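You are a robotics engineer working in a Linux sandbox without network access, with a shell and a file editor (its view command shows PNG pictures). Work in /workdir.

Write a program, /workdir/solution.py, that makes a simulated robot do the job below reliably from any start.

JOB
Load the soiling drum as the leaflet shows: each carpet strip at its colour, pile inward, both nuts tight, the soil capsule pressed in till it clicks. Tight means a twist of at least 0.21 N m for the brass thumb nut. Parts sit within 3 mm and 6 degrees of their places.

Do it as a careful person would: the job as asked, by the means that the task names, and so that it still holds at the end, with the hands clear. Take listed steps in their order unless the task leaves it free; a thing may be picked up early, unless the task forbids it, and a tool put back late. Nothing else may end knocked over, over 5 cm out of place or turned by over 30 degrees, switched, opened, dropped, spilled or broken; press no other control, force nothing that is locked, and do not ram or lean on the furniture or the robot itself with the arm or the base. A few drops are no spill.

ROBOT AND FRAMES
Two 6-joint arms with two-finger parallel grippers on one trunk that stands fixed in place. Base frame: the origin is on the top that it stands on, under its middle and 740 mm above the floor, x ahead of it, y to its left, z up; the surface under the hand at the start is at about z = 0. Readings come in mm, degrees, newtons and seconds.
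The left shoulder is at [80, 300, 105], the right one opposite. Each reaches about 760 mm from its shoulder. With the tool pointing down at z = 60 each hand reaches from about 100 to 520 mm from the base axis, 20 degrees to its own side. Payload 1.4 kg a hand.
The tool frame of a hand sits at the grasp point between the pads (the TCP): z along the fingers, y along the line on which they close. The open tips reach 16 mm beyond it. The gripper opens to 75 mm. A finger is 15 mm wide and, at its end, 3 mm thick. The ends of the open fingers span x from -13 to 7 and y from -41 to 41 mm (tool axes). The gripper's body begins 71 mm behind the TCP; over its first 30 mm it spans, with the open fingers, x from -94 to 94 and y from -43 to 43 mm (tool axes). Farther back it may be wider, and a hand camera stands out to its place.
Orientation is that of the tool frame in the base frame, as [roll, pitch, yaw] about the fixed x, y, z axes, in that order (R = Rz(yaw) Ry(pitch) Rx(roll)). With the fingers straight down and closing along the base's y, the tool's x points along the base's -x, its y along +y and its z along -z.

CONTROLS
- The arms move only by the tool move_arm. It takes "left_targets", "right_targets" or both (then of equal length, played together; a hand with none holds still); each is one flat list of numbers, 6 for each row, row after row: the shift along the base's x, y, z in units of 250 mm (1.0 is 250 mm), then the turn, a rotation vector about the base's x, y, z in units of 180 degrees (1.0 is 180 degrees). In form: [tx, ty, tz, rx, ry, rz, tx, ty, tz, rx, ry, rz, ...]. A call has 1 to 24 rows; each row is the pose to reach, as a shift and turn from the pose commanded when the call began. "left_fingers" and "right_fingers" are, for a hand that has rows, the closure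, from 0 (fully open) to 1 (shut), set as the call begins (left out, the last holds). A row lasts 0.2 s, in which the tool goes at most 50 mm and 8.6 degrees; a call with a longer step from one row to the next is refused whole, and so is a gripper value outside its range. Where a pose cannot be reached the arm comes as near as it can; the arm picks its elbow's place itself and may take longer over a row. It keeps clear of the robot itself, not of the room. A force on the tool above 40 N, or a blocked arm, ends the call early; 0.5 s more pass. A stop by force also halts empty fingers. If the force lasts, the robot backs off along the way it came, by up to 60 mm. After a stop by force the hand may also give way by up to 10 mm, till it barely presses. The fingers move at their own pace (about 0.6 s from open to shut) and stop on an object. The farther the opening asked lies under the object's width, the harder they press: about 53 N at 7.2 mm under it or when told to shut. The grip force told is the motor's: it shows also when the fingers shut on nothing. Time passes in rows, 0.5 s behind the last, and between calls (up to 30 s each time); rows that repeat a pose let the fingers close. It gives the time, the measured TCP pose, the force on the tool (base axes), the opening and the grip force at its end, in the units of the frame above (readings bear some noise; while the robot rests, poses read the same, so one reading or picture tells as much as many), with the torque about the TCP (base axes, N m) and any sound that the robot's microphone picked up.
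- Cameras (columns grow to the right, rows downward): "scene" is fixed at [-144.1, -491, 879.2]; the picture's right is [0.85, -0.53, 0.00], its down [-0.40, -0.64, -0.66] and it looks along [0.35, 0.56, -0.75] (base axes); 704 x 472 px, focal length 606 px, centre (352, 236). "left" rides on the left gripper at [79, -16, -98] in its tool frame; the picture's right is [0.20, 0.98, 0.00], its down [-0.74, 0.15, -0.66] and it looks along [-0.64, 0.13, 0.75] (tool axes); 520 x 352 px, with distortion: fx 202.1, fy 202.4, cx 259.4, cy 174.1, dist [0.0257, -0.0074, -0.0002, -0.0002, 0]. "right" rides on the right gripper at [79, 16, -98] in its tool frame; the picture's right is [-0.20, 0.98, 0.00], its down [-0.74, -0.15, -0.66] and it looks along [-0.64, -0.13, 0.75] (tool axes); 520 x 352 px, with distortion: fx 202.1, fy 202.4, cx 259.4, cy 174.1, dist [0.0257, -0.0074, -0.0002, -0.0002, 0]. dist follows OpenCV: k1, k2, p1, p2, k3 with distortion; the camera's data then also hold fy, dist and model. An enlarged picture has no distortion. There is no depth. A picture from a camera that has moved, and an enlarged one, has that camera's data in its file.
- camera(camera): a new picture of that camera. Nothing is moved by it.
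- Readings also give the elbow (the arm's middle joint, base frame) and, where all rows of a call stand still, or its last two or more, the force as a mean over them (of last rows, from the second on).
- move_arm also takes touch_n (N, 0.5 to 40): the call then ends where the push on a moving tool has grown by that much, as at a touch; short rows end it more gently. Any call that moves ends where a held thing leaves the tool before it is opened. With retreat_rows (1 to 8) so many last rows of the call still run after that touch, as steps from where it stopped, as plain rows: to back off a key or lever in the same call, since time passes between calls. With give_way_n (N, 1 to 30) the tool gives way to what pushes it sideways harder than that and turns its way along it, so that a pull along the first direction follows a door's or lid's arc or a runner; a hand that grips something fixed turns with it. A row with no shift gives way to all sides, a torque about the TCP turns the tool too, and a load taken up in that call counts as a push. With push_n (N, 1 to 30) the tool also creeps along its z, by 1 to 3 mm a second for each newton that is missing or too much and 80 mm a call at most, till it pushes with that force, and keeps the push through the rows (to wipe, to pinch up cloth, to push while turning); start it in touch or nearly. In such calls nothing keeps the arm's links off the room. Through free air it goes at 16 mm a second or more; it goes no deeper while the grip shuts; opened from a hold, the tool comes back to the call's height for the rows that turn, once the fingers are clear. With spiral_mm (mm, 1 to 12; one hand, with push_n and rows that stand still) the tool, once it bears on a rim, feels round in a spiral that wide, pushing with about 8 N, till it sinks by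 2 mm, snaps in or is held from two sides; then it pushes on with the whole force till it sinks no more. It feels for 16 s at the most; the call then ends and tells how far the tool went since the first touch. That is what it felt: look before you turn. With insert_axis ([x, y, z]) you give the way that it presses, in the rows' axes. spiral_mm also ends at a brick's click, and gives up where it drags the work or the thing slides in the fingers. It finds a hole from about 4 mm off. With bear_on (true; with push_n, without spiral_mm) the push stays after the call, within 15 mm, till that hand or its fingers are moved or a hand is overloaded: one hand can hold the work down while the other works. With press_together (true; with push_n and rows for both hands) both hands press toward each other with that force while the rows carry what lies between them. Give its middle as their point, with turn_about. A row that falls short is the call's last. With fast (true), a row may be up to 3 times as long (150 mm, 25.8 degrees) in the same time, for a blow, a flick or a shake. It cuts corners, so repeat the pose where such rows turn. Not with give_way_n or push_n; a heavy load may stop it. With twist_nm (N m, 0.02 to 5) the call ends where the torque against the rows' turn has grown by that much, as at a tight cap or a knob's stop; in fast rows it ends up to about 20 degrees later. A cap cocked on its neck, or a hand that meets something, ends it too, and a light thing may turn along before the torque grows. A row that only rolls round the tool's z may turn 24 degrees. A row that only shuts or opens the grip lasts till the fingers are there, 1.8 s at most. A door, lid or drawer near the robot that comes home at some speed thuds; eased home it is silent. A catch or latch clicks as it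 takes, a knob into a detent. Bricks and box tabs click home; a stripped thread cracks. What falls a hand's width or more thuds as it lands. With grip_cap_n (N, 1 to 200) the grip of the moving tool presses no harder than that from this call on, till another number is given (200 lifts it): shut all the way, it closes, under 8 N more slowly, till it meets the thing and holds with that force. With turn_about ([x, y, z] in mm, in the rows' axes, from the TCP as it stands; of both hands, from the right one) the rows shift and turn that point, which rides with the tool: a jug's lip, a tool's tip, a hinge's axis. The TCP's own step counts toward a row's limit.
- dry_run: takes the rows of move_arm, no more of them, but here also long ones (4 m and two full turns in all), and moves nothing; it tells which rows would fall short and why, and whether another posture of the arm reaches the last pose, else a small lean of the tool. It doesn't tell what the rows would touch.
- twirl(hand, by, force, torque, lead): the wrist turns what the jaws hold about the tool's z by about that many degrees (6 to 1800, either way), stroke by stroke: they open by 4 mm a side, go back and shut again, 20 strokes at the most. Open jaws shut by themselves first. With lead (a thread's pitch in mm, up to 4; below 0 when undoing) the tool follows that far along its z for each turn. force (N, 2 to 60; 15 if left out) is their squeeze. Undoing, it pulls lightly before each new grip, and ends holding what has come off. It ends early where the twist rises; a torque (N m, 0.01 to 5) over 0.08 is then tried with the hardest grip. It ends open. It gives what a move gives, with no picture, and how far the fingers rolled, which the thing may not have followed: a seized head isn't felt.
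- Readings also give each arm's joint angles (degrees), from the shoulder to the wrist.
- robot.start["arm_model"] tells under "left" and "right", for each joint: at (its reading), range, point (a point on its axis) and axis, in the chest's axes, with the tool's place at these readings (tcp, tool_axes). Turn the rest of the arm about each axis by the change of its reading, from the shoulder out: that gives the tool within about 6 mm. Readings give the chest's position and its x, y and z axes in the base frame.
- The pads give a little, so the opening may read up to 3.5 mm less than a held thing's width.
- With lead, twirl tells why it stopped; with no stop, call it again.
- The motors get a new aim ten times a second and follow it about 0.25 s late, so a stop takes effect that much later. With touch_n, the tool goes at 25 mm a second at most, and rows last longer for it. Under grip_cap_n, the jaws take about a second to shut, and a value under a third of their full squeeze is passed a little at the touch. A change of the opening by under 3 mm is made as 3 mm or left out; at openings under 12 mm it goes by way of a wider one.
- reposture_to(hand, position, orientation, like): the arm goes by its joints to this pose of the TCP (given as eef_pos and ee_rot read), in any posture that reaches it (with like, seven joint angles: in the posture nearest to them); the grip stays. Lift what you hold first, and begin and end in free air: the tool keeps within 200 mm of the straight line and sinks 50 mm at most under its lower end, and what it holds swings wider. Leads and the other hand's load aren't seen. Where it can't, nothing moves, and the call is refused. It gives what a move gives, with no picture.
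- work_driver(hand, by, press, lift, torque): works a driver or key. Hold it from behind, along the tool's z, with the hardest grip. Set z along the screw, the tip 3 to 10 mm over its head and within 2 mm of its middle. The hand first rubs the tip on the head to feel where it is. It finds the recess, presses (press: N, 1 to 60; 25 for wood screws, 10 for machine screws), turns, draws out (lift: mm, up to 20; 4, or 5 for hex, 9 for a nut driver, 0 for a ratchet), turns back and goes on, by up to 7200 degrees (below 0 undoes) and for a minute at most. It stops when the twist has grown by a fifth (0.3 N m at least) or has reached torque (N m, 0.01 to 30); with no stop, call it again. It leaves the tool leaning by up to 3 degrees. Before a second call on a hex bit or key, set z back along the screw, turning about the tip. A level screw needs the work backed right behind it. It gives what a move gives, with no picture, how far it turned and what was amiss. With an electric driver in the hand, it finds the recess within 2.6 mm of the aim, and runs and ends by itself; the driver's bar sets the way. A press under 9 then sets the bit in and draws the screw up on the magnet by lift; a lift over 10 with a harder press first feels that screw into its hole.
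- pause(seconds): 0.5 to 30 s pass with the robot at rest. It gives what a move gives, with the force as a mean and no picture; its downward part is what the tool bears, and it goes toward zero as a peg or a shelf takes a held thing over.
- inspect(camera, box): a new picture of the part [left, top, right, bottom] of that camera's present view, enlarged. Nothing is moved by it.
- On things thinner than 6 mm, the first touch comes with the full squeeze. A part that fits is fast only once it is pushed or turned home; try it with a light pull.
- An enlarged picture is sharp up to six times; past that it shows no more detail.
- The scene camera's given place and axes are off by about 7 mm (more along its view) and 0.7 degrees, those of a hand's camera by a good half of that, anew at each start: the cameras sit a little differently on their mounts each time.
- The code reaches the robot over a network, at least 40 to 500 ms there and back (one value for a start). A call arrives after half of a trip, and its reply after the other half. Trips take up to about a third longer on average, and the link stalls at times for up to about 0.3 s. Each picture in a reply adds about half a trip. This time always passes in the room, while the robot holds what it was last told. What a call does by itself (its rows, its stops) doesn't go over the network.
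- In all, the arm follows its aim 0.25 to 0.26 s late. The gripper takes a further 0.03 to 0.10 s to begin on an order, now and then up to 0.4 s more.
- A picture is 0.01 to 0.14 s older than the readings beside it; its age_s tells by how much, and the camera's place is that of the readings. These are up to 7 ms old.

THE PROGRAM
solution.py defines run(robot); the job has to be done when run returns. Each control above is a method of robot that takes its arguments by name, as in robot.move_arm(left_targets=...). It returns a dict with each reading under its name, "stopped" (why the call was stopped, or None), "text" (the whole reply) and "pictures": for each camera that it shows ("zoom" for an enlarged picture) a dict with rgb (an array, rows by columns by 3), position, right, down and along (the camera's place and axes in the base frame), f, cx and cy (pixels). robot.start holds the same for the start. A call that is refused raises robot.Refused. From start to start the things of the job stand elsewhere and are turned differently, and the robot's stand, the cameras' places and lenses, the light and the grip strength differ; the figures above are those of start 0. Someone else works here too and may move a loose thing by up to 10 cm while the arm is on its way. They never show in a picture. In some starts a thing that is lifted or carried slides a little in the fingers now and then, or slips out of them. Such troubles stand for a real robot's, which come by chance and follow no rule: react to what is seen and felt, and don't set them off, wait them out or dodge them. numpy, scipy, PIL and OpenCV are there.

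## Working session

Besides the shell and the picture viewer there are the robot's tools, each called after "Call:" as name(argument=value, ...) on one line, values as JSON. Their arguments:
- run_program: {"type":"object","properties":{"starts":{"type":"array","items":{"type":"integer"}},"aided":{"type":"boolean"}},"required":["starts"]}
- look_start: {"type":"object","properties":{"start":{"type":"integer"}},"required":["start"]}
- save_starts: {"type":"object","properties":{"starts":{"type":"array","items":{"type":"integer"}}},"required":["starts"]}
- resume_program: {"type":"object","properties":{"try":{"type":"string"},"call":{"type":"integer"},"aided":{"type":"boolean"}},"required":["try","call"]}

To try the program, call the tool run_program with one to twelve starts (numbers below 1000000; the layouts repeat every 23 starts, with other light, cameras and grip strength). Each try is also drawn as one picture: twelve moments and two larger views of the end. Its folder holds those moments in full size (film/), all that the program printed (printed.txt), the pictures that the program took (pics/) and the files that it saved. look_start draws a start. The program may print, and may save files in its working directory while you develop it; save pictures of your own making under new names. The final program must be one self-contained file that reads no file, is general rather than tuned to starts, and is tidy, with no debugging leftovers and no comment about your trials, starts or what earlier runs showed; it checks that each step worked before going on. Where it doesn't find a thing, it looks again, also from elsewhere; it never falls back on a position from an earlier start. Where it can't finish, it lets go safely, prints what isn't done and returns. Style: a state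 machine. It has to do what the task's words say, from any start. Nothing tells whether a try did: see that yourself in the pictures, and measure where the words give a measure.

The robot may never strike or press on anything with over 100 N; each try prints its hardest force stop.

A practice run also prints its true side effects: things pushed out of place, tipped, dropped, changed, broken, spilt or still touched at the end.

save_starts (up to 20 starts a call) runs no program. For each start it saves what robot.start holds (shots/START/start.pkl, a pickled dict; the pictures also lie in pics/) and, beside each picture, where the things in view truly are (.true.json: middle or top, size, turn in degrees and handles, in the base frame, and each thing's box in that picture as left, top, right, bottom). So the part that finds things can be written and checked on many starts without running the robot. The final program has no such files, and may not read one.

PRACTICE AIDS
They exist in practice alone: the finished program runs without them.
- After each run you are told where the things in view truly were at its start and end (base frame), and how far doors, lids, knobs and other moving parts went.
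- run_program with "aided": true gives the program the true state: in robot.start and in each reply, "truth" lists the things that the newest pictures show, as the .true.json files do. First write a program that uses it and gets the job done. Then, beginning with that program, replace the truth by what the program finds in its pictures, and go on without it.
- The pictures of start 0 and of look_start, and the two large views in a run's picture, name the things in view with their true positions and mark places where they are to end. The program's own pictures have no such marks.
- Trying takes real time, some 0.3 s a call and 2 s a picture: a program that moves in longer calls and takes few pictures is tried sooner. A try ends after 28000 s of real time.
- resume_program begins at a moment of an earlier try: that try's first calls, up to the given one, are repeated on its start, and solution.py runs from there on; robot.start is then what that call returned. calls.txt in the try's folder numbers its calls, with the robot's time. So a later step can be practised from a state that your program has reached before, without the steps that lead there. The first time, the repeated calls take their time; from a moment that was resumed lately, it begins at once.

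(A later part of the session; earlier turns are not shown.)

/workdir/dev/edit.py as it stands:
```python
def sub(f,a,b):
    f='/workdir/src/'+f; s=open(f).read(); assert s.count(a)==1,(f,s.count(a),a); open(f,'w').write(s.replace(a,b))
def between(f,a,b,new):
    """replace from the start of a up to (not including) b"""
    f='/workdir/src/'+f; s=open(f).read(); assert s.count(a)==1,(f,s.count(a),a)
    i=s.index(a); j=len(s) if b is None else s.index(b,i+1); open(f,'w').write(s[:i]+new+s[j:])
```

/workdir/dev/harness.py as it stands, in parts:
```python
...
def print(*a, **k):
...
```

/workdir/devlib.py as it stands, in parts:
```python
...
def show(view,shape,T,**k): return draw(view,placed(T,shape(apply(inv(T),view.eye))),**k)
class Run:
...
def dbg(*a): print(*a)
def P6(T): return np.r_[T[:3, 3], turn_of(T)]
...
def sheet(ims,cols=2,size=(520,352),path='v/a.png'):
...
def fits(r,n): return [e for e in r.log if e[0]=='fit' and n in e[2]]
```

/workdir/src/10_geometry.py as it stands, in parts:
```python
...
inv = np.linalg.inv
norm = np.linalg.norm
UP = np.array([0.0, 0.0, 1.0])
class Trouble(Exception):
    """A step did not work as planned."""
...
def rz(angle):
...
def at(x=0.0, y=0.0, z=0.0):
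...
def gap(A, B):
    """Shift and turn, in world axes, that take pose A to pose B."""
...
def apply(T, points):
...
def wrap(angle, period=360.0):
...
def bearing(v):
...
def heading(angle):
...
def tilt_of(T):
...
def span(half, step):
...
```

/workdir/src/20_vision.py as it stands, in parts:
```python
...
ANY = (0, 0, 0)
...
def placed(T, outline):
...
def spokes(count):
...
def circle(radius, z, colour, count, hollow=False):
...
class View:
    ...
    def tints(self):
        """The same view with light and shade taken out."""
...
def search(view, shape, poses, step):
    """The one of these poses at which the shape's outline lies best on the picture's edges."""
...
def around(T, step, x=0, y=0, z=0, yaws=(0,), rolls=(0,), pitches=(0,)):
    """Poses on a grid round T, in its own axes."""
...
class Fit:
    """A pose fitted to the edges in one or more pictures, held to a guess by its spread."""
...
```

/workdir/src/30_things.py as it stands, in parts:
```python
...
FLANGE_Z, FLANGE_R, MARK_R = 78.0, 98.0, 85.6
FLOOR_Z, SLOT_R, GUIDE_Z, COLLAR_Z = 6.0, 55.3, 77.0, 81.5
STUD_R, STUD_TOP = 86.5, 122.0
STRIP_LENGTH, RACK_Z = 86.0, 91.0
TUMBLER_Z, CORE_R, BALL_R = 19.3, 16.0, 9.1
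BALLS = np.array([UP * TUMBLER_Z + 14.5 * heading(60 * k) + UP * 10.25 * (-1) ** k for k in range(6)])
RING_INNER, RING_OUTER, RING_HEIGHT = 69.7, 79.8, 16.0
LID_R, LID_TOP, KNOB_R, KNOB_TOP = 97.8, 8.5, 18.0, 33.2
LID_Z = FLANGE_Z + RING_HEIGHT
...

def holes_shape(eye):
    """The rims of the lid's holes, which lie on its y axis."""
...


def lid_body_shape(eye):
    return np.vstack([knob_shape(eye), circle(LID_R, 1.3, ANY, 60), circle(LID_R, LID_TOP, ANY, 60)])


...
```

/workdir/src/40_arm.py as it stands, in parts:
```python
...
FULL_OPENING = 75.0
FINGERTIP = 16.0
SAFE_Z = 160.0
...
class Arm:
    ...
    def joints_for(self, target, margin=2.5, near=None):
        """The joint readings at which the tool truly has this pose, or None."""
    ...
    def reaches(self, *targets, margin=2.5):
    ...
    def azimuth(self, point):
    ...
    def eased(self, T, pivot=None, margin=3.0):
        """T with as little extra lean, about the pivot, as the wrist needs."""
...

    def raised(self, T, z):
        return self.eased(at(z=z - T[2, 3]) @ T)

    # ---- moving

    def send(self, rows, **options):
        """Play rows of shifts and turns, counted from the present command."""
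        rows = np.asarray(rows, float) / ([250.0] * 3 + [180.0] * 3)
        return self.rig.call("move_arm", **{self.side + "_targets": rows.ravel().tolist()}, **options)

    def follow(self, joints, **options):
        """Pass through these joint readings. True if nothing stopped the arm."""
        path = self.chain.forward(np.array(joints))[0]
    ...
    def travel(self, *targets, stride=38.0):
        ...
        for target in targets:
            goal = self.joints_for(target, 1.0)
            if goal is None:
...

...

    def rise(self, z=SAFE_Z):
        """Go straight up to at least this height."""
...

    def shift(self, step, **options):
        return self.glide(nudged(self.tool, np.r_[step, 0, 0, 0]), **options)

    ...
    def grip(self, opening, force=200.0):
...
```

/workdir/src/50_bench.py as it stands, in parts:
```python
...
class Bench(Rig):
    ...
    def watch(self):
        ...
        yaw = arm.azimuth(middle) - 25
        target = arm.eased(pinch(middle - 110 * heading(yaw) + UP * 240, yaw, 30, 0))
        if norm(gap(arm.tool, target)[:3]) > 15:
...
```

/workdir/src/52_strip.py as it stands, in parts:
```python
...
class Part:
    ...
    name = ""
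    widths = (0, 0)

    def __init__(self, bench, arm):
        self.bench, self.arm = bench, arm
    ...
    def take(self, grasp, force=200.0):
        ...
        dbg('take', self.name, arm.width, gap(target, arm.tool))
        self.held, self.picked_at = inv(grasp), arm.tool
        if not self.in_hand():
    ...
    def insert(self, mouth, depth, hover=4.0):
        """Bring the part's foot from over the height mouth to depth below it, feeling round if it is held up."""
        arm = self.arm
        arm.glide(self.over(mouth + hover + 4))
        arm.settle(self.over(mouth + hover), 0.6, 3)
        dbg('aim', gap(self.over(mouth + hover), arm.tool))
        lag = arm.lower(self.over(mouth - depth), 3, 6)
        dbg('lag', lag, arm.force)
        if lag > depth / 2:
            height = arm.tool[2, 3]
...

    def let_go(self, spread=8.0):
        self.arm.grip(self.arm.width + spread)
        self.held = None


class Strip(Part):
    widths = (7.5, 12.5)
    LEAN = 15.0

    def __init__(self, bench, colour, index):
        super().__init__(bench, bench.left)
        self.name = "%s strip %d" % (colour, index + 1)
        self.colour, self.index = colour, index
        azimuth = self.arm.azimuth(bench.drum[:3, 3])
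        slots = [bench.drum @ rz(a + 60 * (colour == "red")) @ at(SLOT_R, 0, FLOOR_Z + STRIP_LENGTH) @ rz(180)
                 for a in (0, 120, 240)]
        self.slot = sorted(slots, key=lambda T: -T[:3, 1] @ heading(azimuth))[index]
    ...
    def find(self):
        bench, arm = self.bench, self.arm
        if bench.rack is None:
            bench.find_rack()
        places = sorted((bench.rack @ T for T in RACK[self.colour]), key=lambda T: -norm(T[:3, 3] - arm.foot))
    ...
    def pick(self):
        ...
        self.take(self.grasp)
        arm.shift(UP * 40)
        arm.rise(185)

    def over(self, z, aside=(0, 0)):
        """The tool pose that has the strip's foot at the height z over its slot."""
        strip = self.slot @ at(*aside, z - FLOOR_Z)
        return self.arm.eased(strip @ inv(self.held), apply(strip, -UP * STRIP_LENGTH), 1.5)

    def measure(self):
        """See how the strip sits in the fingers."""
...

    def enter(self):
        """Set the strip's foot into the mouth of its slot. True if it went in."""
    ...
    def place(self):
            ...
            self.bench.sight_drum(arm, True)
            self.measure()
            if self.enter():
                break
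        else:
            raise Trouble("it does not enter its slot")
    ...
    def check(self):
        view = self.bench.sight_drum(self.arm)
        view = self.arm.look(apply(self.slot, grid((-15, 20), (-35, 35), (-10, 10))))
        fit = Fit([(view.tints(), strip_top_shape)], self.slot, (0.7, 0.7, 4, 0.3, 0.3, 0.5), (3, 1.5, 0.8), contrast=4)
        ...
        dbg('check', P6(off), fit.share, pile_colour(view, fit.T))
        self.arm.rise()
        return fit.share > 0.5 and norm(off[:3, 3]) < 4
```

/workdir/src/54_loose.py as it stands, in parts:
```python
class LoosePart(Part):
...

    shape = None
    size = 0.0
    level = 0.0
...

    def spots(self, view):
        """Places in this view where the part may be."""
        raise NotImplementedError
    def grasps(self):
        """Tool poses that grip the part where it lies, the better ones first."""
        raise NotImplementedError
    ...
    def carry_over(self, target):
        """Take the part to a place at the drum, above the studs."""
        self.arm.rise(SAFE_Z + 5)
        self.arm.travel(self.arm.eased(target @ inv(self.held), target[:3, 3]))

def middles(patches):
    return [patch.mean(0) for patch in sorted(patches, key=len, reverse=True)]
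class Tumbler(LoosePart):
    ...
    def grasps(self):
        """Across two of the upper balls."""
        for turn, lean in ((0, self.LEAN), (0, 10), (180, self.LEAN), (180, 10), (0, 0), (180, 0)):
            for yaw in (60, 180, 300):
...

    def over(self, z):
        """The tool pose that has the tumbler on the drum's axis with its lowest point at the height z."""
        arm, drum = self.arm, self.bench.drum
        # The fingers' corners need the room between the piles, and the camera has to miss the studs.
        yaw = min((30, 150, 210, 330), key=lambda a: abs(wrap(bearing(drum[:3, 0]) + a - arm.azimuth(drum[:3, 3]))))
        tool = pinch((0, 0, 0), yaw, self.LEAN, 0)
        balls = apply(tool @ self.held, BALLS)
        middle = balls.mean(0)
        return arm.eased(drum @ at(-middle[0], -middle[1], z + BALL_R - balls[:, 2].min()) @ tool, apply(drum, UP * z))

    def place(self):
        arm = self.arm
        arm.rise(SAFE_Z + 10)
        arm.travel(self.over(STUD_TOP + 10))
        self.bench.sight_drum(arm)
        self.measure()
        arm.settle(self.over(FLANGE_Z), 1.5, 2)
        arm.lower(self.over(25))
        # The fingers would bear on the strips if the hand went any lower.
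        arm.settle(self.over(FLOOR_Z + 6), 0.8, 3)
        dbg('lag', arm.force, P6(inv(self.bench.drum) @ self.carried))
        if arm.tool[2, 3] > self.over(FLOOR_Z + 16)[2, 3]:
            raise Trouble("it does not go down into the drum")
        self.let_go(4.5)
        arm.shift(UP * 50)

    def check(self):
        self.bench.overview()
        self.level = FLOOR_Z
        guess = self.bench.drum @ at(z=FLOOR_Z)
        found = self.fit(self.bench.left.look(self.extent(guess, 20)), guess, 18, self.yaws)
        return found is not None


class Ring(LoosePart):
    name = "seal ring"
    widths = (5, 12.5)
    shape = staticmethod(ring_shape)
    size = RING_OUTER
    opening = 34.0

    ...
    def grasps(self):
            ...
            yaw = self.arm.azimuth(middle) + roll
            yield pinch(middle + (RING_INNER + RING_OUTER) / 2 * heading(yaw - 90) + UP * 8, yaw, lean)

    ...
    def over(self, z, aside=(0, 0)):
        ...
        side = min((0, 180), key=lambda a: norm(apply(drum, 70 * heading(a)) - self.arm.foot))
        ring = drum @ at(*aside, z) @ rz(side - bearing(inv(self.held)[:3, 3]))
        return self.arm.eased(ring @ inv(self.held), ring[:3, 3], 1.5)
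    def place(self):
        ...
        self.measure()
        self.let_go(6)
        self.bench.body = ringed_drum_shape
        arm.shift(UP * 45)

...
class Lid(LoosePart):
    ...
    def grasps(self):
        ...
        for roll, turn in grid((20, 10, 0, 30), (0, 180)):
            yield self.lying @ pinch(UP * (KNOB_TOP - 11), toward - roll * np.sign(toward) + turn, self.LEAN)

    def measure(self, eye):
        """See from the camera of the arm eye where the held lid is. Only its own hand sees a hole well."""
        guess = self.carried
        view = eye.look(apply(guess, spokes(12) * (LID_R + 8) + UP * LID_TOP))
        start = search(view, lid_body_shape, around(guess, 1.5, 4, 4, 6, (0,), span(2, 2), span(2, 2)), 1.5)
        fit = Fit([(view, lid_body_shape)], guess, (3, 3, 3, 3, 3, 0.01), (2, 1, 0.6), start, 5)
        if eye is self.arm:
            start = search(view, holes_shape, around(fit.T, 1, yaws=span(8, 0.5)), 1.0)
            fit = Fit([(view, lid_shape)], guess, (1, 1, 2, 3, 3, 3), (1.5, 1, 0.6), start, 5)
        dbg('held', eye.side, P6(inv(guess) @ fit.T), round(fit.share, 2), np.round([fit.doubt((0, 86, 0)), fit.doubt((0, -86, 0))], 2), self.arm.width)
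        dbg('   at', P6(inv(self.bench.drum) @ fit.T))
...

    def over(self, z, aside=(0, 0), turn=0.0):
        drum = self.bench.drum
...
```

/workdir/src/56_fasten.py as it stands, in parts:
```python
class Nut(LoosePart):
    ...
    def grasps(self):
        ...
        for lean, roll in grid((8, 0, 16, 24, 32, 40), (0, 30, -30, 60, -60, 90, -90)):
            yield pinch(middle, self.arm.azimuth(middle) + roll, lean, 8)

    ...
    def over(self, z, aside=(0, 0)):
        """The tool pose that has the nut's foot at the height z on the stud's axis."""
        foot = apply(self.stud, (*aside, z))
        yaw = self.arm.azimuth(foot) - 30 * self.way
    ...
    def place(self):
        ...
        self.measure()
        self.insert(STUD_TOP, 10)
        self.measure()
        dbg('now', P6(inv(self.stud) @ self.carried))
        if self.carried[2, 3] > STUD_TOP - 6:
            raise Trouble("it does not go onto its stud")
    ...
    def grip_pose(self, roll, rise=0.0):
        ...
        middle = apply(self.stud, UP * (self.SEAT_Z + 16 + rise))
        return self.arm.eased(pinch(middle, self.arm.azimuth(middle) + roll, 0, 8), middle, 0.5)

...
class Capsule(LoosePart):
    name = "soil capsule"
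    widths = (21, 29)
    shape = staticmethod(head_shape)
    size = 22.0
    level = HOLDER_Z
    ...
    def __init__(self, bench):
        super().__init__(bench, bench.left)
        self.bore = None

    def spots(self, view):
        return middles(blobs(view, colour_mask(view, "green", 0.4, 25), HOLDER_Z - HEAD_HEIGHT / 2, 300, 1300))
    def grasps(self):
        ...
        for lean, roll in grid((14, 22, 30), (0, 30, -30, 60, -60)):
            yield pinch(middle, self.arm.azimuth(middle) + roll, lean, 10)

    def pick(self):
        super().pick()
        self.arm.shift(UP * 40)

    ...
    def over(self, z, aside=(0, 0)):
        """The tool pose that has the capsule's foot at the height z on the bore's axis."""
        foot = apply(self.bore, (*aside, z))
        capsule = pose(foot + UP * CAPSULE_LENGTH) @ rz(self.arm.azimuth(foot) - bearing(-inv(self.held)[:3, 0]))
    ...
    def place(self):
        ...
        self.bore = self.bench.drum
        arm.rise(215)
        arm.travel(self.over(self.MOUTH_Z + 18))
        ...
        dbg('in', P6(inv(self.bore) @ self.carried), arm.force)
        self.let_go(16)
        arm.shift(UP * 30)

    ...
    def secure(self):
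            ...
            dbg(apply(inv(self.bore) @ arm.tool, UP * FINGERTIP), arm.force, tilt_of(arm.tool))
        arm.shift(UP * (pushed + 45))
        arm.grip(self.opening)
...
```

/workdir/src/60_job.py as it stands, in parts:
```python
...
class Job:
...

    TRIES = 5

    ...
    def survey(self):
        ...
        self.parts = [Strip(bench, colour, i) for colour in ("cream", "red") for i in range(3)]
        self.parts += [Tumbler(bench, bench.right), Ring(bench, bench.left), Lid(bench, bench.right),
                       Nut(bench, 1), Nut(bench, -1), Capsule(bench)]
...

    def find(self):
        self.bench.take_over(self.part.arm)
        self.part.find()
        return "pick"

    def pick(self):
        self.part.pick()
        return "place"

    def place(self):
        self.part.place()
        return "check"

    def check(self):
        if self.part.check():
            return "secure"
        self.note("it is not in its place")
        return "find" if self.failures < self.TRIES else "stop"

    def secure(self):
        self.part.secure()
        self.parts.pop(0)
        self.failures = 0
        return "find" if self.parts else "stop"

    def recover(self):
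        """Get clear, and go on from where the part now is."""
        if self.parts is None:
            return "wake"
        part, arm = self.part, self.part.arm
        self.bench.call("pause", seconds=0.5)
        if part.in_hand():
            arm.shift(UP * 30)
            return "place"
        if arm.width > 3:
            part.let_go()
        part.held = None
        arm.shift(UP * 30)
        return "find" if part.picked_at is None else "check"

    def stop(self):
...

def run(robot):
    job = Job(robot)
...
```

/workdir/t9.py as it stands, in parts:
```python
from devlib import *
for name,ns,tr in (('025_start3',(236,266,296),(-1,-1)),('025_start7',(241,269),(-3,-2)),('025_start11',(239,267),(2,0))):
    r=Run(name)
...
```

```bash
cd /workdir && cat > /tmp/e1.py <<'E'
import sys; sys.path.insert(0,'dev')
from edit import *
A='src/40_arm.py'; B='src/50_bench.py'; S='src/52_strip.py'; L='src/54_loose.py'; F='src/56_fasten.py'; J='src/60_job.py'; T='src/30_things.py'
sub(A,'goal = self.joints_for(target, 1.0)','goal = self.joints_for(target, 0.0)')
between(A,'    def rise(self','    def shift(','''    def lift(self, height):
        """Go straight up, leaning only as far as the wrist needs."""
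        try:
            self.glide(self.eased(at(z=height) @ self.tool, margin=0.5), 20)
        except Trouble:
            self.send(np.linspace(np.zeros(6), (0, 0, height, 0, 0, 0), 8)[1:])

    def rise(self, z=SAFE_Z):
        """Go straight up to at least this height."""
        for _ in range(3):
            if self.tool[2, 3] < z - 7:
                self.lift(z - self.tool[2, 3])

    def stir(self, radius, press):
        """Bear down by press and circle ever wider, so that what is held finds its hole."""
        rows = [np.r_[radius * (0.35 + 0.65 * k / 21) * heading(48 * k) - UP * press, 0, 0, 0] for k in range(22)]
        self.send(rows + [(0, 0, -press, 0, 0, 0)] * 2)

''')
sub(B,'middle - 110 * heading(yaw) + UP * 240','middle - 130 * heading(yaw) + UP * 240')
# ---- Part, Strip
between(S,'        self.held, self.picked_at = inv(grasp)','    def secure(self):','''        self.held = inv(grasp)
        if not self.in_hand():
            raise Trouble("the grip missed")
        self.picked_at = arm.tool

    def insert(self, mouth, depth, hover=4.0):
        """Bring the part's foot from over the height mouth to depth below it. True if it went in."""
        arm = self.arm
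        arm.glide(self.over(mouth + hover + 4))
        arm.settle(self.over(mouth + hover), 0.6, 3)
        dbg('aim', gap(self.over(mouth + hover), arm.tool))
        for radius in (0.0, 2.5, 4.0):
            if radius:
                arm.stir(radius, 3.0)
                dbg('stirred', gap(self.over(mouth), arm.tool), arm.force)
            if arm.lower(self.over(mouth - depth), 3, 6) < depth / 2:
                return True
            dbg('held up', gap(self.over(mouth), arm.tool), arm.force)
        arm.lift(depth + 5)
        return False

''')
between(S,'    def let_go(self','class Strip(Part)','''    def let_go(self, spread=8.0):
        self.held = None
        if self.arm.width < self.widths[1]:
            self.arm.grip(self.arm.width + spread)

    def put_back(self):
        """Set the part down where it was taken."""
        arm = self.arm
        arm.rise(SAFE_Z + 60)
        arm.travel(arm.raised(self.picked_at, SAFE_Z + 40))
        arm.glide(arm.eased(at(z=45) @ self.picked_at))
        arm.lower(self.picked_at)
        self.let_go()


''')
sub(S,'''    def over(self, z, aside=(0, 0)):
        """The tool pose that has the strip's foot at the height z over its slot."""
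        strip = self.slot @ at(*aside, z - FLOOR_Z)''','''    def over(self, z):
        """The tool pose that has the strip's foot at the height z over its slot."""
        strip = self.slot @ at(z=z - FLOOR_Z)''')
between(S,'    def enter(self):','    def check(self):','''    def place(self):
        arm = self.arm
        arm.rise(185)
        arm.travel(arm.raised(arm.tool, 222), self.over(STUD_TOP + 10))
        for _ in range(3):
            arm.glide(self.over(GUIDE_Z + 16))
            self.bench.sight_drum(arm, True)
            self.measure()
            if self.insert(GUIDE_Z, 8):
                break
        else:
            raise Trouble("it does not enter its slot")
        tip_over_foot = apply(inv(self.held), UP * FINGERTIP)[2] + STRIP_LENGTH
        for z in (45, max(FLOOR_Z + 1.5, COLLAR_Z + 0.5 - tip_over_foot)):
            lag = arm.lower(self.over(z))
            dbg('down', z, lag, arm.force)
            if lag > 12:
                raise Trouble("it sticks in its slot")
        self.let_go()
        arm.lift(45)

''')
sub(S,'''        arm.shift(UP * 40)
        arm.rise(185)
''','''        arm.lift(40)
''')
sub(S,'''        view = self.bench.sight_drum(self.arm)
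        view = self.arm.look(apply(self.slot''','''        arm = self.arm
        if norm(gap(arm.tool, self.slot)[:2]) > 40:
            arm.rise()
            arm.travel(arm.eased(at(z=50) @ self.slot @ self.grasp))
            arm.grip(32)
        self.bench.sight_drum(arm)
        view = arm.look(apply(self.slot''')
sub(S,'''        self.arm.rise()
        return fit.share''','''        arm.rise()
        return fit.share''')
sub(S,'''        bench, arm = self.bench, self.arm
        if bench.rack is None:''','''        bench, arm = self.bench, self.arm
        bench.take_over(arm)
        if bench.rack is None:''')
sub(J,'''        self.bench.take_over(self.part.arm)
        self.part.find()''','''        self.part.find()''')
# ---- loose parts
sub(L,'''    def spots(self, view):
        """Places in this view where the part may be."""''','''    def __init__(self, bench, *arms):
        super().__init__(bench, arms[0])
        self.arms = arms

    def spots(self, view):
        """Places in this view where the part may be."""''')
sub(L,'"""Tool poses that grip the part where it lies, the better ones first."""','"""Arms and tool poses that grip the part where it lies, the better ones first."""')
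between(L,'    def find(self):\n        self.arm.grip(FULL_OPENING)','def middles(','''    def find(self):
        for arm in self.arms:
            self.bench.take_over(arm)
            arm.rise()
            arm.grip(FULL_OPENING)
            for view in self.bench.scan(arm, None if self.lying is None else self.lying[:3, 3]):
                found = self.spot_in(arm, view)
                if found is not None:
                    self.lying = found
                    return
        raise Trouble("it is not found")

    def choose_grasp(self):
        """The first grasp with room enough round it, else the one with the most."""
        best, room = None, 0.0
        for arm, T in self.grasps():
            clearance = min(12.0, self.bench.clearance(arm, T, self.opening))
            if clearance > room and arm.comes_down_to(T):
                best, room = (arm, inv(self.lying) @ T), clearance
        if best is None:
            raise Trouble("it cannot be gripped where it lies")
        return best

    def pick(self):
        self.arm, grasp = self.choose_grasp()
        arm = self.arm
        self.bench.take_over(arm)
        arm.rise()
        arm.travel(arm.raised(self.lying @ grasp, SAFE_Z))
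        arm.grip(self.opening)
        for height, reach in ((55, 18), (25, 5)):
            arm.glide(arm.eased(at(z=height) @ self.lying @ grasp), 20)
            found = self.fit(arm.look(self.extent(self.lying, reach + 8)), self.lying, reach, (0,))
            if found is None:
                raise Trouble("it is no longer where it was")
            self.lying = found
        self.take(grasp, self.force)
        arm.lift(18)


''')
sub(A,'''    def raised(self, T, z):
        return self.eased(at(z=z - T[2, 3]) @ T)
''','''    def raised(self, T, z):
        return self.eased(at(z=z - T[2, 3]) @ T)

    def comes_down_to(self, T):
        """Whether the tool can come straight down to this pose, keeping its lean for the last part."""
        if not self.reaches(T, at(z=18) @ T, margin=3):
            return False
        try:
            return all(tilt_of(self.raised(T, z)) < 60 for z in (T[2, 3] + 55, SAFE_Z + 10))
        except Trouble:
            return False
''')
between(L,'        for turn, lean in ((0, self.LEAN)','    def measure(self):','''        for lean in (self.LEAN, self.LEAN + 6, self.LEAN - 8, 6, 0):
            for arm in self.arms:
                for yaw in (60, 180, 300):
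                    yield arm, self.lying @ pinch(7.25 * heading(yaw) + UP * BALLS[0, 2], yaw, lean, 11.5)

''')
between(L,"        # The fingers' corners need the room",'class Ring(LoosePart)','''        # The leaflet shows the balls in line with these headings, at which the camera also misses the studs.
        yaw = min((75, 195, 315), key=lambda a: abs(wrap(bearing(drum[:3, 0]) + a - arm.azimuth(drum[:3, 3]))))
        askew = wrap(bearing((pinch((0, 0, 0), 0, self.LEAN) @ self.held)[:3, 0]) - 60, 120)
        tool = pinch((0, 0, 0), yaw - np.clip(askew, -8, 8), self.LEAN, 0)
        foot, balls = (tool @ self.held)[:3, 3], apply(tool @ self.held, BALLS)
        return arm.eased(drum @ at(-foot[0], -foot[1], z + BALL_R - balls[:, 2].min()) @ tool, apply(drum, UP * z))

    def place(self):
        arm = self.arm
        arm.rise(SAFE_Z + 20)
        arm.travel(self.over(STUD_TOP + 15))
        arm.glide(self.over(STUD_TOP - 15))
        self.bench.sight_drum(arm)
        self.measure()
        arm.settle(self.over(FLANGE_Z), 1.5, 2)
        arm.lower(self.over(25))
        # The fingers would bear on the strips if the hand went any lower.
        arm.settle(self.over(FLOOR_Z + 5), 0.7, 5)
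        dbg('lag', arm.force, P6(inv(self.bench.drum) @ self.carried))
        if arm.tool[2, 3] > self.over(FLOOR_Z + 16)[2, 3]:
            raise Trouble("it does not go down into the drum")
        self.let_go(4.5)
        arm.lift(50)

    def check(self):
        self.bench.overview()
        floor = self.bench.drum @ at(z=FLOOR_Z)
        view = self.bench.left.look(self.extent(floor, 20)).tints()
        start = search(view, tumbler_shape, around(floor, 2, 18, 18, 0, self.yaws), 2)
        fit = Fit([(view, tumbler_shape)], start, (5, 5, 0.5, 0.5, 0.5, 5), (3, 1.5, 1), contrast=4)
        dbg('check', P6(inv(floor) @ fit.T), fit.hits, round(fit.share, 2))
        return fit.share > 0.42


''')
sub(L,'yield pinch(middle + (RING_INNER','yield self.arm, pinch(middle + (RING_INNER')
sub(L,'''    def over(self, z, aside=(0, 0)):
        """The tool pose that has the ring''','''    def over(self, z):
        """The tool pose that has the ring''')
sub(L,'ring = drum @ at(*aside, z) @','ring = drum @ at(z=z) @')
sub(L,'''        self.measure()
        self.let_go(6)
        self.bench.body = ringed_drum_shape
        arm.shift(UP * 45)''','''        self.let_go(6)
        self.bench.body = ringed_drum_shape
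        arm.lift(45)''')
sub(L,'yield self.lying @ pinch(UP * (KNOB_TOP - 11)','yield self.arm, self.lying @ pinch(UP * (KNOB_TOP - 11)')
between(L,'    def measure(self, eye):',"        dbg('held', eye.side",'''    def measure(self, eye):
        """See from the camera of the arm eye where the held lid is."""
        guess = self.carried
        view = eye.look(apply(guess, spokes(12) * (LID_R + 8) + UP * LID_TOP))
        holes = holes_shape if eye is self.arm else near_hole_shape
        start = search(view, lid_body_shape, around(guess, 1.5, 6, 6, 7.5, (0,), span(3, 1.5), span(3, 1.5)), 1.5)
        body = Fit([(view, lid_body_shape)], guess, (3, 3, 3, 3, 3, 0.01), (2, 1, 0.6), start, 5)
        start = search(view, holes, around(body.T, 0.75, y=1.5, yaws=span(6, 0.4)), 0.75)
        fit = Fit([(view, lid_body_shape), (view, holes)], guess, (2, 2, 2, 3, 3, 3), (1.2, 0.8, 0.6), start, 5)
''')
between(L,'    def over(self, z, aside=(0, 0), turn=0.0):','    def check(self):\n        self.bench.park','''    def over(self, z):
        """The tool pose that has the lid's holes over the studs, its foot at the height z."""
        drum = self.bench.drum
        lids = [drum @ at(z=z) @ rz(a) for a in (0, 180)]
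        lid = min(lids, key=lambda T: (T @ inv(self.held))[:3, 0] @ heading(self.arm.azimuth(drum[:3, 3])))
        return self.arm.eased(lid @ inv(self.held), lid[:3, 3], 1.5)

    def thread(self, eye):
        """Line the holes up just over the studs and set them on. True if both studs went in."""
        arm = self.arm
        arm.glide(self.over(STUD_TOP + 9))
        for _ in range(4):
            arm.settle(self.over(STUD_TOP + 5), 0.6, 2)
            self.measure(eye)
            dbg('holes', self.holes().ravel())
            if norm(self.holes()[:, :2], axis=1).max() < 1.0:
                break
        arm.shift(-UP * (self.holes()[:, 2].mean() + 5), stride=3)
        for radius in (0.0, 3.0, 4.5):
            if radius:
                arm.stir(radius, 1.5)
            self.measure(eye)
            dbg('lag', arm.force, self.holes().ravel())
            if self.holes()[:, 2].max() < -2.2:
                return True
        arm.lift(20)
        self.measure(eye)
        return False

    def place(self):
        arm, eye = self.arm, self.bench.left
        if self.carried[2, 3] < LID_Z:
            self.measure(arm)
        self.bench.watch()
        arm.rise(SAFE_Z + 15)
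        arm.travel(self.over(STUD_TOP + 18))
        self.measure(eye)
        if not any(self.thread(eye) for _ in range(3)):
            raise Trouble("it does not go over the studs")
        lag = arm.lower(self.over(LID_Z - 2), 4)
        dbg('lag', lag, arm.force, self.holes().ravel())
        if lag > 12:
            raise Trouble("it sticks on the studs")
        self.let_go(14)
        arm.lift(30)

''')
between(T,'def holes_shape(eye):','def lid_body_shape','''HOLE_OUTLINE = np.vstack([circle(6.2, LID_TOP, ANY, 20), circle(3.9, LID_TOP, ANY, 12)])


def holes_shape(eye):
    """The rims of the lid's holes, which lie on its y axis."""
    return np.vstack([placed(at(0, y), HOLE_OUTLINE) for y in (-STUD_R, STUD_R)])


def near_hole_shape(eye):
    return placed(at(0, np.copysign(STUD_R, eye[1])), HOLE_OUTLINE)


''')
# ---- nut, capsule
sub(F,'yield pinch(middle, self.arm.azimuth(middle) + roll, lean, 8)','yield self.arm, pinch(middle, self.arm.azimuth(middle) + roll, lean, 8)')
sub(F,'yield pinch(middle, self.arm.azimuth(middle) + roll, lean, 10)','yield self.arm, pinch(middle, self.arm.azimuth(middle) + roll, lean, 10)')
sub(F,'''    def over(self, z, aside=(0, 0)):
        """The tool pose that has the nut's''','''    def over(self, z):
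        """The tool pose that has the nut's''')
sub(F,'foot = apply(self.stud, (*aside, z))','foot = apply(self.stud, UP * z)')
sub(F,'''    def over(self, z, aside=(0, 0)):
        """The tool pose that has the capsule's''','''    def over(self, z):
        """The tool pose that has the capsule's''')
sub(F,'foot = apply(self.bore, (*aside, z))','foot = apply(self.bore, UP * z)')
sub(F,'''        self.insert(STUD_TOP, 10)
        self.measure()
        dbg('now', P6(inv(self.stud) @ self.carried))
        if self.carried[2, 3] > STUD_TOP - 6:''','''        self.insert(STUD_TOP, 10)
        self.measure()
        dbg('now', P6(inv(self.stud) @ self.carried))
        if self.carried[2, 3] > STUD_TOP - 4 or norm(gap(self.stud, self.carried)[:2]) > 5:''')
sub(F,'''pinch(middle, self.arm.azimuth(middle) + roll, 0, 8), middle, 0.5)''','''pinch(middle, self.arm.azimuth(middle) + roll, 0, 8), middle, 0.5 + rise / 12)''')
sub(F,'''        arm.shift(UP * 30)
        height = self.height()''','''        arm.lift(30)
        height = self.height()''')
sub(F,'''        self.arm.shift(UP * 40)''','''        self.arm.lift(40)''')
sub(F,'''        self.let_go(16)
        arm.shift(UP * 30)''','''        self.let_go(16)
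        arm.lift(30)''')
sub(F,'''        self.bore = None
''','''        self.bore = None
        self.top = None
''')
sub(F,'''        arm.shift(UP * (pushed + 45))''','''        arm.shift(UP * pushed, stride=25)
        arm.rise(self.HOME_Z + 55)''')
# ---- job
sub(J,'Tumbler(bench, bench.right)','Tumbler(bench, bench.left, bench.right)')
between(J,"        part, arm = self.part, self.part.arm",'def run(robot)','''        part = self.part
        self.bench.call("pause", seconds=0.5)
        if not part.in_hand():
            part.let_go()
        part.arm.lift(30)
        return "place" if part.in_hand() else "find" if part.picked_at is None else "check"

    def stop(self):
        if self.parts is None:
            print("Not done: the whole job")
        elif self.parts:
            print("Not done:", ", ".join(part.name for part in self.parts))
            if self.part.in_hand():
                self.part.put_back()
            self.part.let_go()
        for arm in (self.bench.left, self.bench.right):
            self.bench.park(arm)
        return "end"


''')
E
python3 /tmp/e1.py && python3 build.py all && cat > t11.py <<'E'
from devlib import *
rm=[]
for name,ns in (('025_start7',(327,331,334,337,340,343,345,351,353,360)),('025_start11',(334,338,341,344,346,348))):
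    r=Run(name)
    for n in ns:
        view=r.view(n); f=fits(r,n); guess=f[0][3]
        holes=near_hole_shape
        start = search(view, lid_body_shape, around(guess, 1.5, 6, 6, 7.5, (0,), span(3, 1.5), span(3, 1.5)), 1.5)
        body = Fit([(view, lid_body_shape)], guess, (3, 3, 3, 3, 3, 0.01), (2, 1, 0.6), start, 5)
        start = search(view, holes, around(body.T, 0.75, y=1.5, yaws=span(6, 0.4)), 0.75)
        fit = Fit([(view, lid_body_shape), (view, holes)], guess, (2, 2, 2, 3, 3, 3), (1.2, 0.8, 0.6), start, 5)
        print(name,n,P6(inv(f[0][4])@fit.T),round(fit.share,2),round(f[0][6],2))
        if n in(331,343,338,346):
            im=show(view,lambda e:np.vstack([lid_body_shape(e),holes(e)]),fit.T,sc=2)
            rm.append(im)
sheet(rm,2,(700,474))
E
rm -f v/a.png; time python3 t11.py
```

```text
Traceback (most recent call last):
  File "/tmp/e1.py", line 4, in <module>
    sub(A,'goal = self.joints_for(target, 1.0)','goal = self.joints_for(target, 0.0)')
    ~~~^^^^^^^^^^^^^^^^^^^^^^^^^^^^^^^^^^^^^^^^^^^^^^^^^^^^^^^^^^^^^^^^^^^^^^^^^^^^^^^
  File "/workdir/dev/edit.py", line 2, in sub
    f='/workdir/src/'+f; s=open(f).read(); assert s.count(a)==1,(f,s.count(a),a); open(f,'w').write(s.replace(a,b))
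                           ~~~~^^^
FileNotFoundError: [Errno 2] No such file or directory: '/workdir/src/src/40_arm.py'
python3.13: can't open file '/workdir/t11.py': [Errno 2] No such file or directory

real	0m0.012s
user	0m0.012s
sys	0m0.000s
```

```bash
cd /workdir && cp -r src /tmp/src_bak1 && sed -i "s#'src/#'#g" /tmp/e1.py && python3 /tmp/e1.py && python3 build.py all; cat > t11.py <<'E'
from devlib import *
rm=[]
for name,ns in (('025_start7',(327,331,334,337,340,343,345,351,353,360)),('025_start11',(334,338,341,344,346,348))):
    r=Run(name)
    for n in ns:
        view=r.view(n); f=fits(r,n); guess=f[0][3]
        holes=near_hole_shape
        start = search(view, lid_body_shape, around(guess, 1.5, 6, 6, 7.5, (0,), span(3, 1.5), span(3, 1.5)), 1.5)
        body = Fit([(view, lid_body_shape)], guess, (3, 3, 3, 3, 3, 0.01), (2, 1, 0.6), start, 5)
        start = search(view, holes, around(body.T, 0.75, y=1.5, yaws=span(6, 0.4)), 0.75)
        fit = Fit([(view, lid_body_shape), (view, holes)], guess, (2, 2, 2, 3, 3, 3), (1.2, 0.8, 0.6), start, 5)
        print(name,n,P6(inv(f[0][4])@fit.T),round(fit.share,2),round(f[0][6],2))
        if n in(331,343,338,346):
            im=show(view,lambda e:np.vstack([lid_body_shape(e),holes(e)]),fit.T,sc=2)
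            rm.append(im)
sheet(rm,2,(700,474))
E
rm -f v/a.png; time python3 t11.py
```

```text
025_start7 327 [-0.07  0.09  0.12  0.07  0.04  1.63] 0.68 0.66
025_start7 331 [ 0.   -0.08  0.03  0.08 -0.02  1.74] 0.68 0.65
025_start7 334 [-0.05  0.1   0.05 -0.02 -0.02  1.64] 0.66 0.62
025_start7 337 [-0.03  0.02  0.02  0.02 -0.02  1.43] 0.66 0.65
025_start7 340 [-0.08  0.11  0.12  0.1  -0.01  1.77] 0.67 0.64
025_start7 343 [-0.04  0.03  0.01  0.02 -0.04  1.42] 0.66 0.63
025_start7 345 [ 0.03  0.03 -0.02 -0.07  0.03  1.97] 0.6 0.62
025_start7 351 [ 0.08 -0.12  0.14  0.15  0.11  2.94] 0.6 0.65
025_start7 353 [-1.54  0.61  0.74 -0.54  2.21  6.51] 0.26 0.24
025_start7 360 [-0.25  2.62 -0.52 -1.07  0.58 -5.61] 0.18 0.3
025_start11 334 [ 0.04 -0.1   0.06  0.11  0.04  0.32] 0.62 0.64
025_start11 338 [ 0.   -0.01  0.    0.   -0.01  0.08] 0.67 0.62
025_start11 341 [ 0.   -0.06  0.01  0.05 -0.01  0.32] 0.64 0.61
025_start11 344 [-0.01 -0.03  0.01  0.04 -0.01  0.2 ] 0.64 0.61
025_start11 346 [ 0.08 -0.08  0.03  0.04  0.05  0.23] 0.62 0.64
025_start11 348 [ 0.01  0.01  0.01 -0.01 -0.02  0.38] 0.64 0.63
real	0m16.207s
user	0m15.650s
sys	0m0.664s
```

View /workdir/v/a.png

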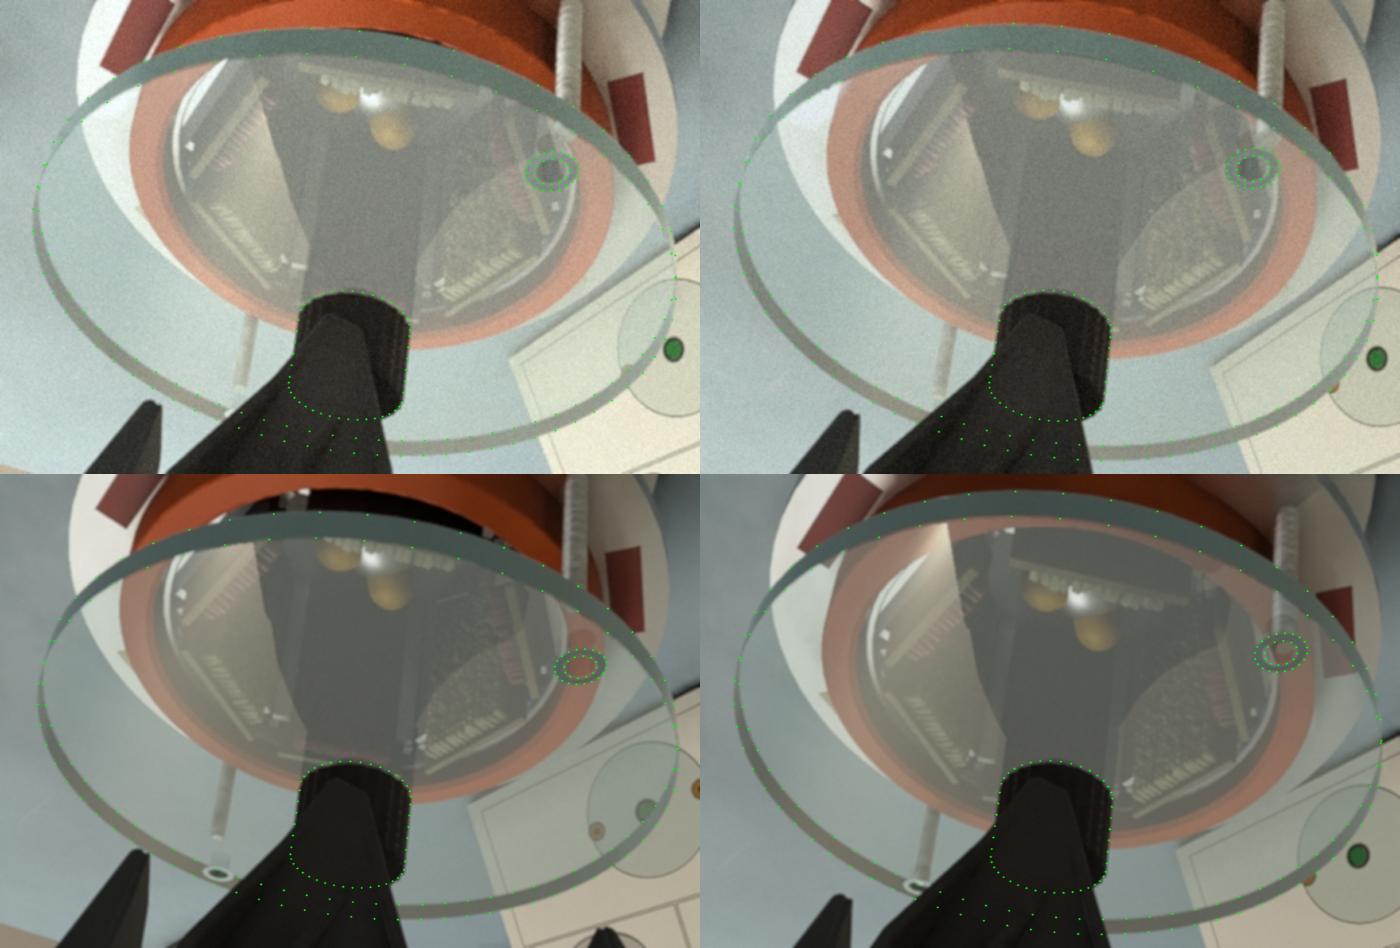

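```bash
cd /workdir && cat > /tmp/e2.py <<'E'
import sys; sys.path.insert(0,'dev')
from edit import *
A='40_arm.py'; B='50_bench.py'; S='52_strip.py'; L='54_loose.py'; F='56_fasten.py'; J='60_job.py'; T='30_things.py'
sub(S,'''    widths = (0, 0)
''','''    widths = (0, 0)
    stands_alone = False
''')
sub(L,'''    shape = None
''','''    stands_alone = True
    shape = None
''')
sub(F,'''    widths = (21, 29)
''','''    widths = (21, 29)
    stands_alone = False
''')
sub(J,'''        part.arm.lift(30)
        return "place" if''','''        part.arm.lift(30)
        if part.in_hand() and part.stands_alone and self.failures % 2 == 0:
            part.put_back()
            return "find"
        return "place" if''')
sub(J,'TRIES = 5','TRIES = 7')
sub(S,'''        arm.lower(self.picked_at)
        self.let_go()
''','''        arm.lower(self.picked_at)
        self.let_go()
        arm.lift(40)
''')
sub(S,'''        arm.rise(SAFE_Z + 60)
        arm.travel(arm.raised(self.picked_at, SAFE_Z + 40))''','''        arm.rise(self.carry_z)
        arm.travel(arm.raised(self.picked_at, self.carry_z))''')
sub(S,'''    stands_alone = False
''','''    stands_alone = False
    carry_z = SAFE_Z + 15
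''')
sub(S,'''    widths = (7.5, 12.5)
''','''    widths = (7.5, 12.5)
    carry_z = 222.0
''')
sub(S,'arm.travel(arm.raised(arm.tool, 222),','arm.travel(arm.raised(arm.tool, self.carry_z),')
sub(L,'arm.rise(SAFE_Z + 20)','arm.rise(self.carry_z)')
sub(L,'arm.rise(SAFE_Z + 5)','arm.rise(self.carry_z)')
sub(L,'arm.rise(SAFE_Z + 15)','arm.rise(self.carry_z)')
sub(F,'arm.rise(SAFE_Z + 10)','arm.rise(self.carry_z)')
sub(F,'arm.rise(215)','arm.rise(self.carry_z)')
sub(F,'''    stands_alone = False
''','''    stands_alone = False
    carry_z = 215.0
''')
E
python3 /tmp/e2.py && python3 build.py all
```

```text
(no output)
```

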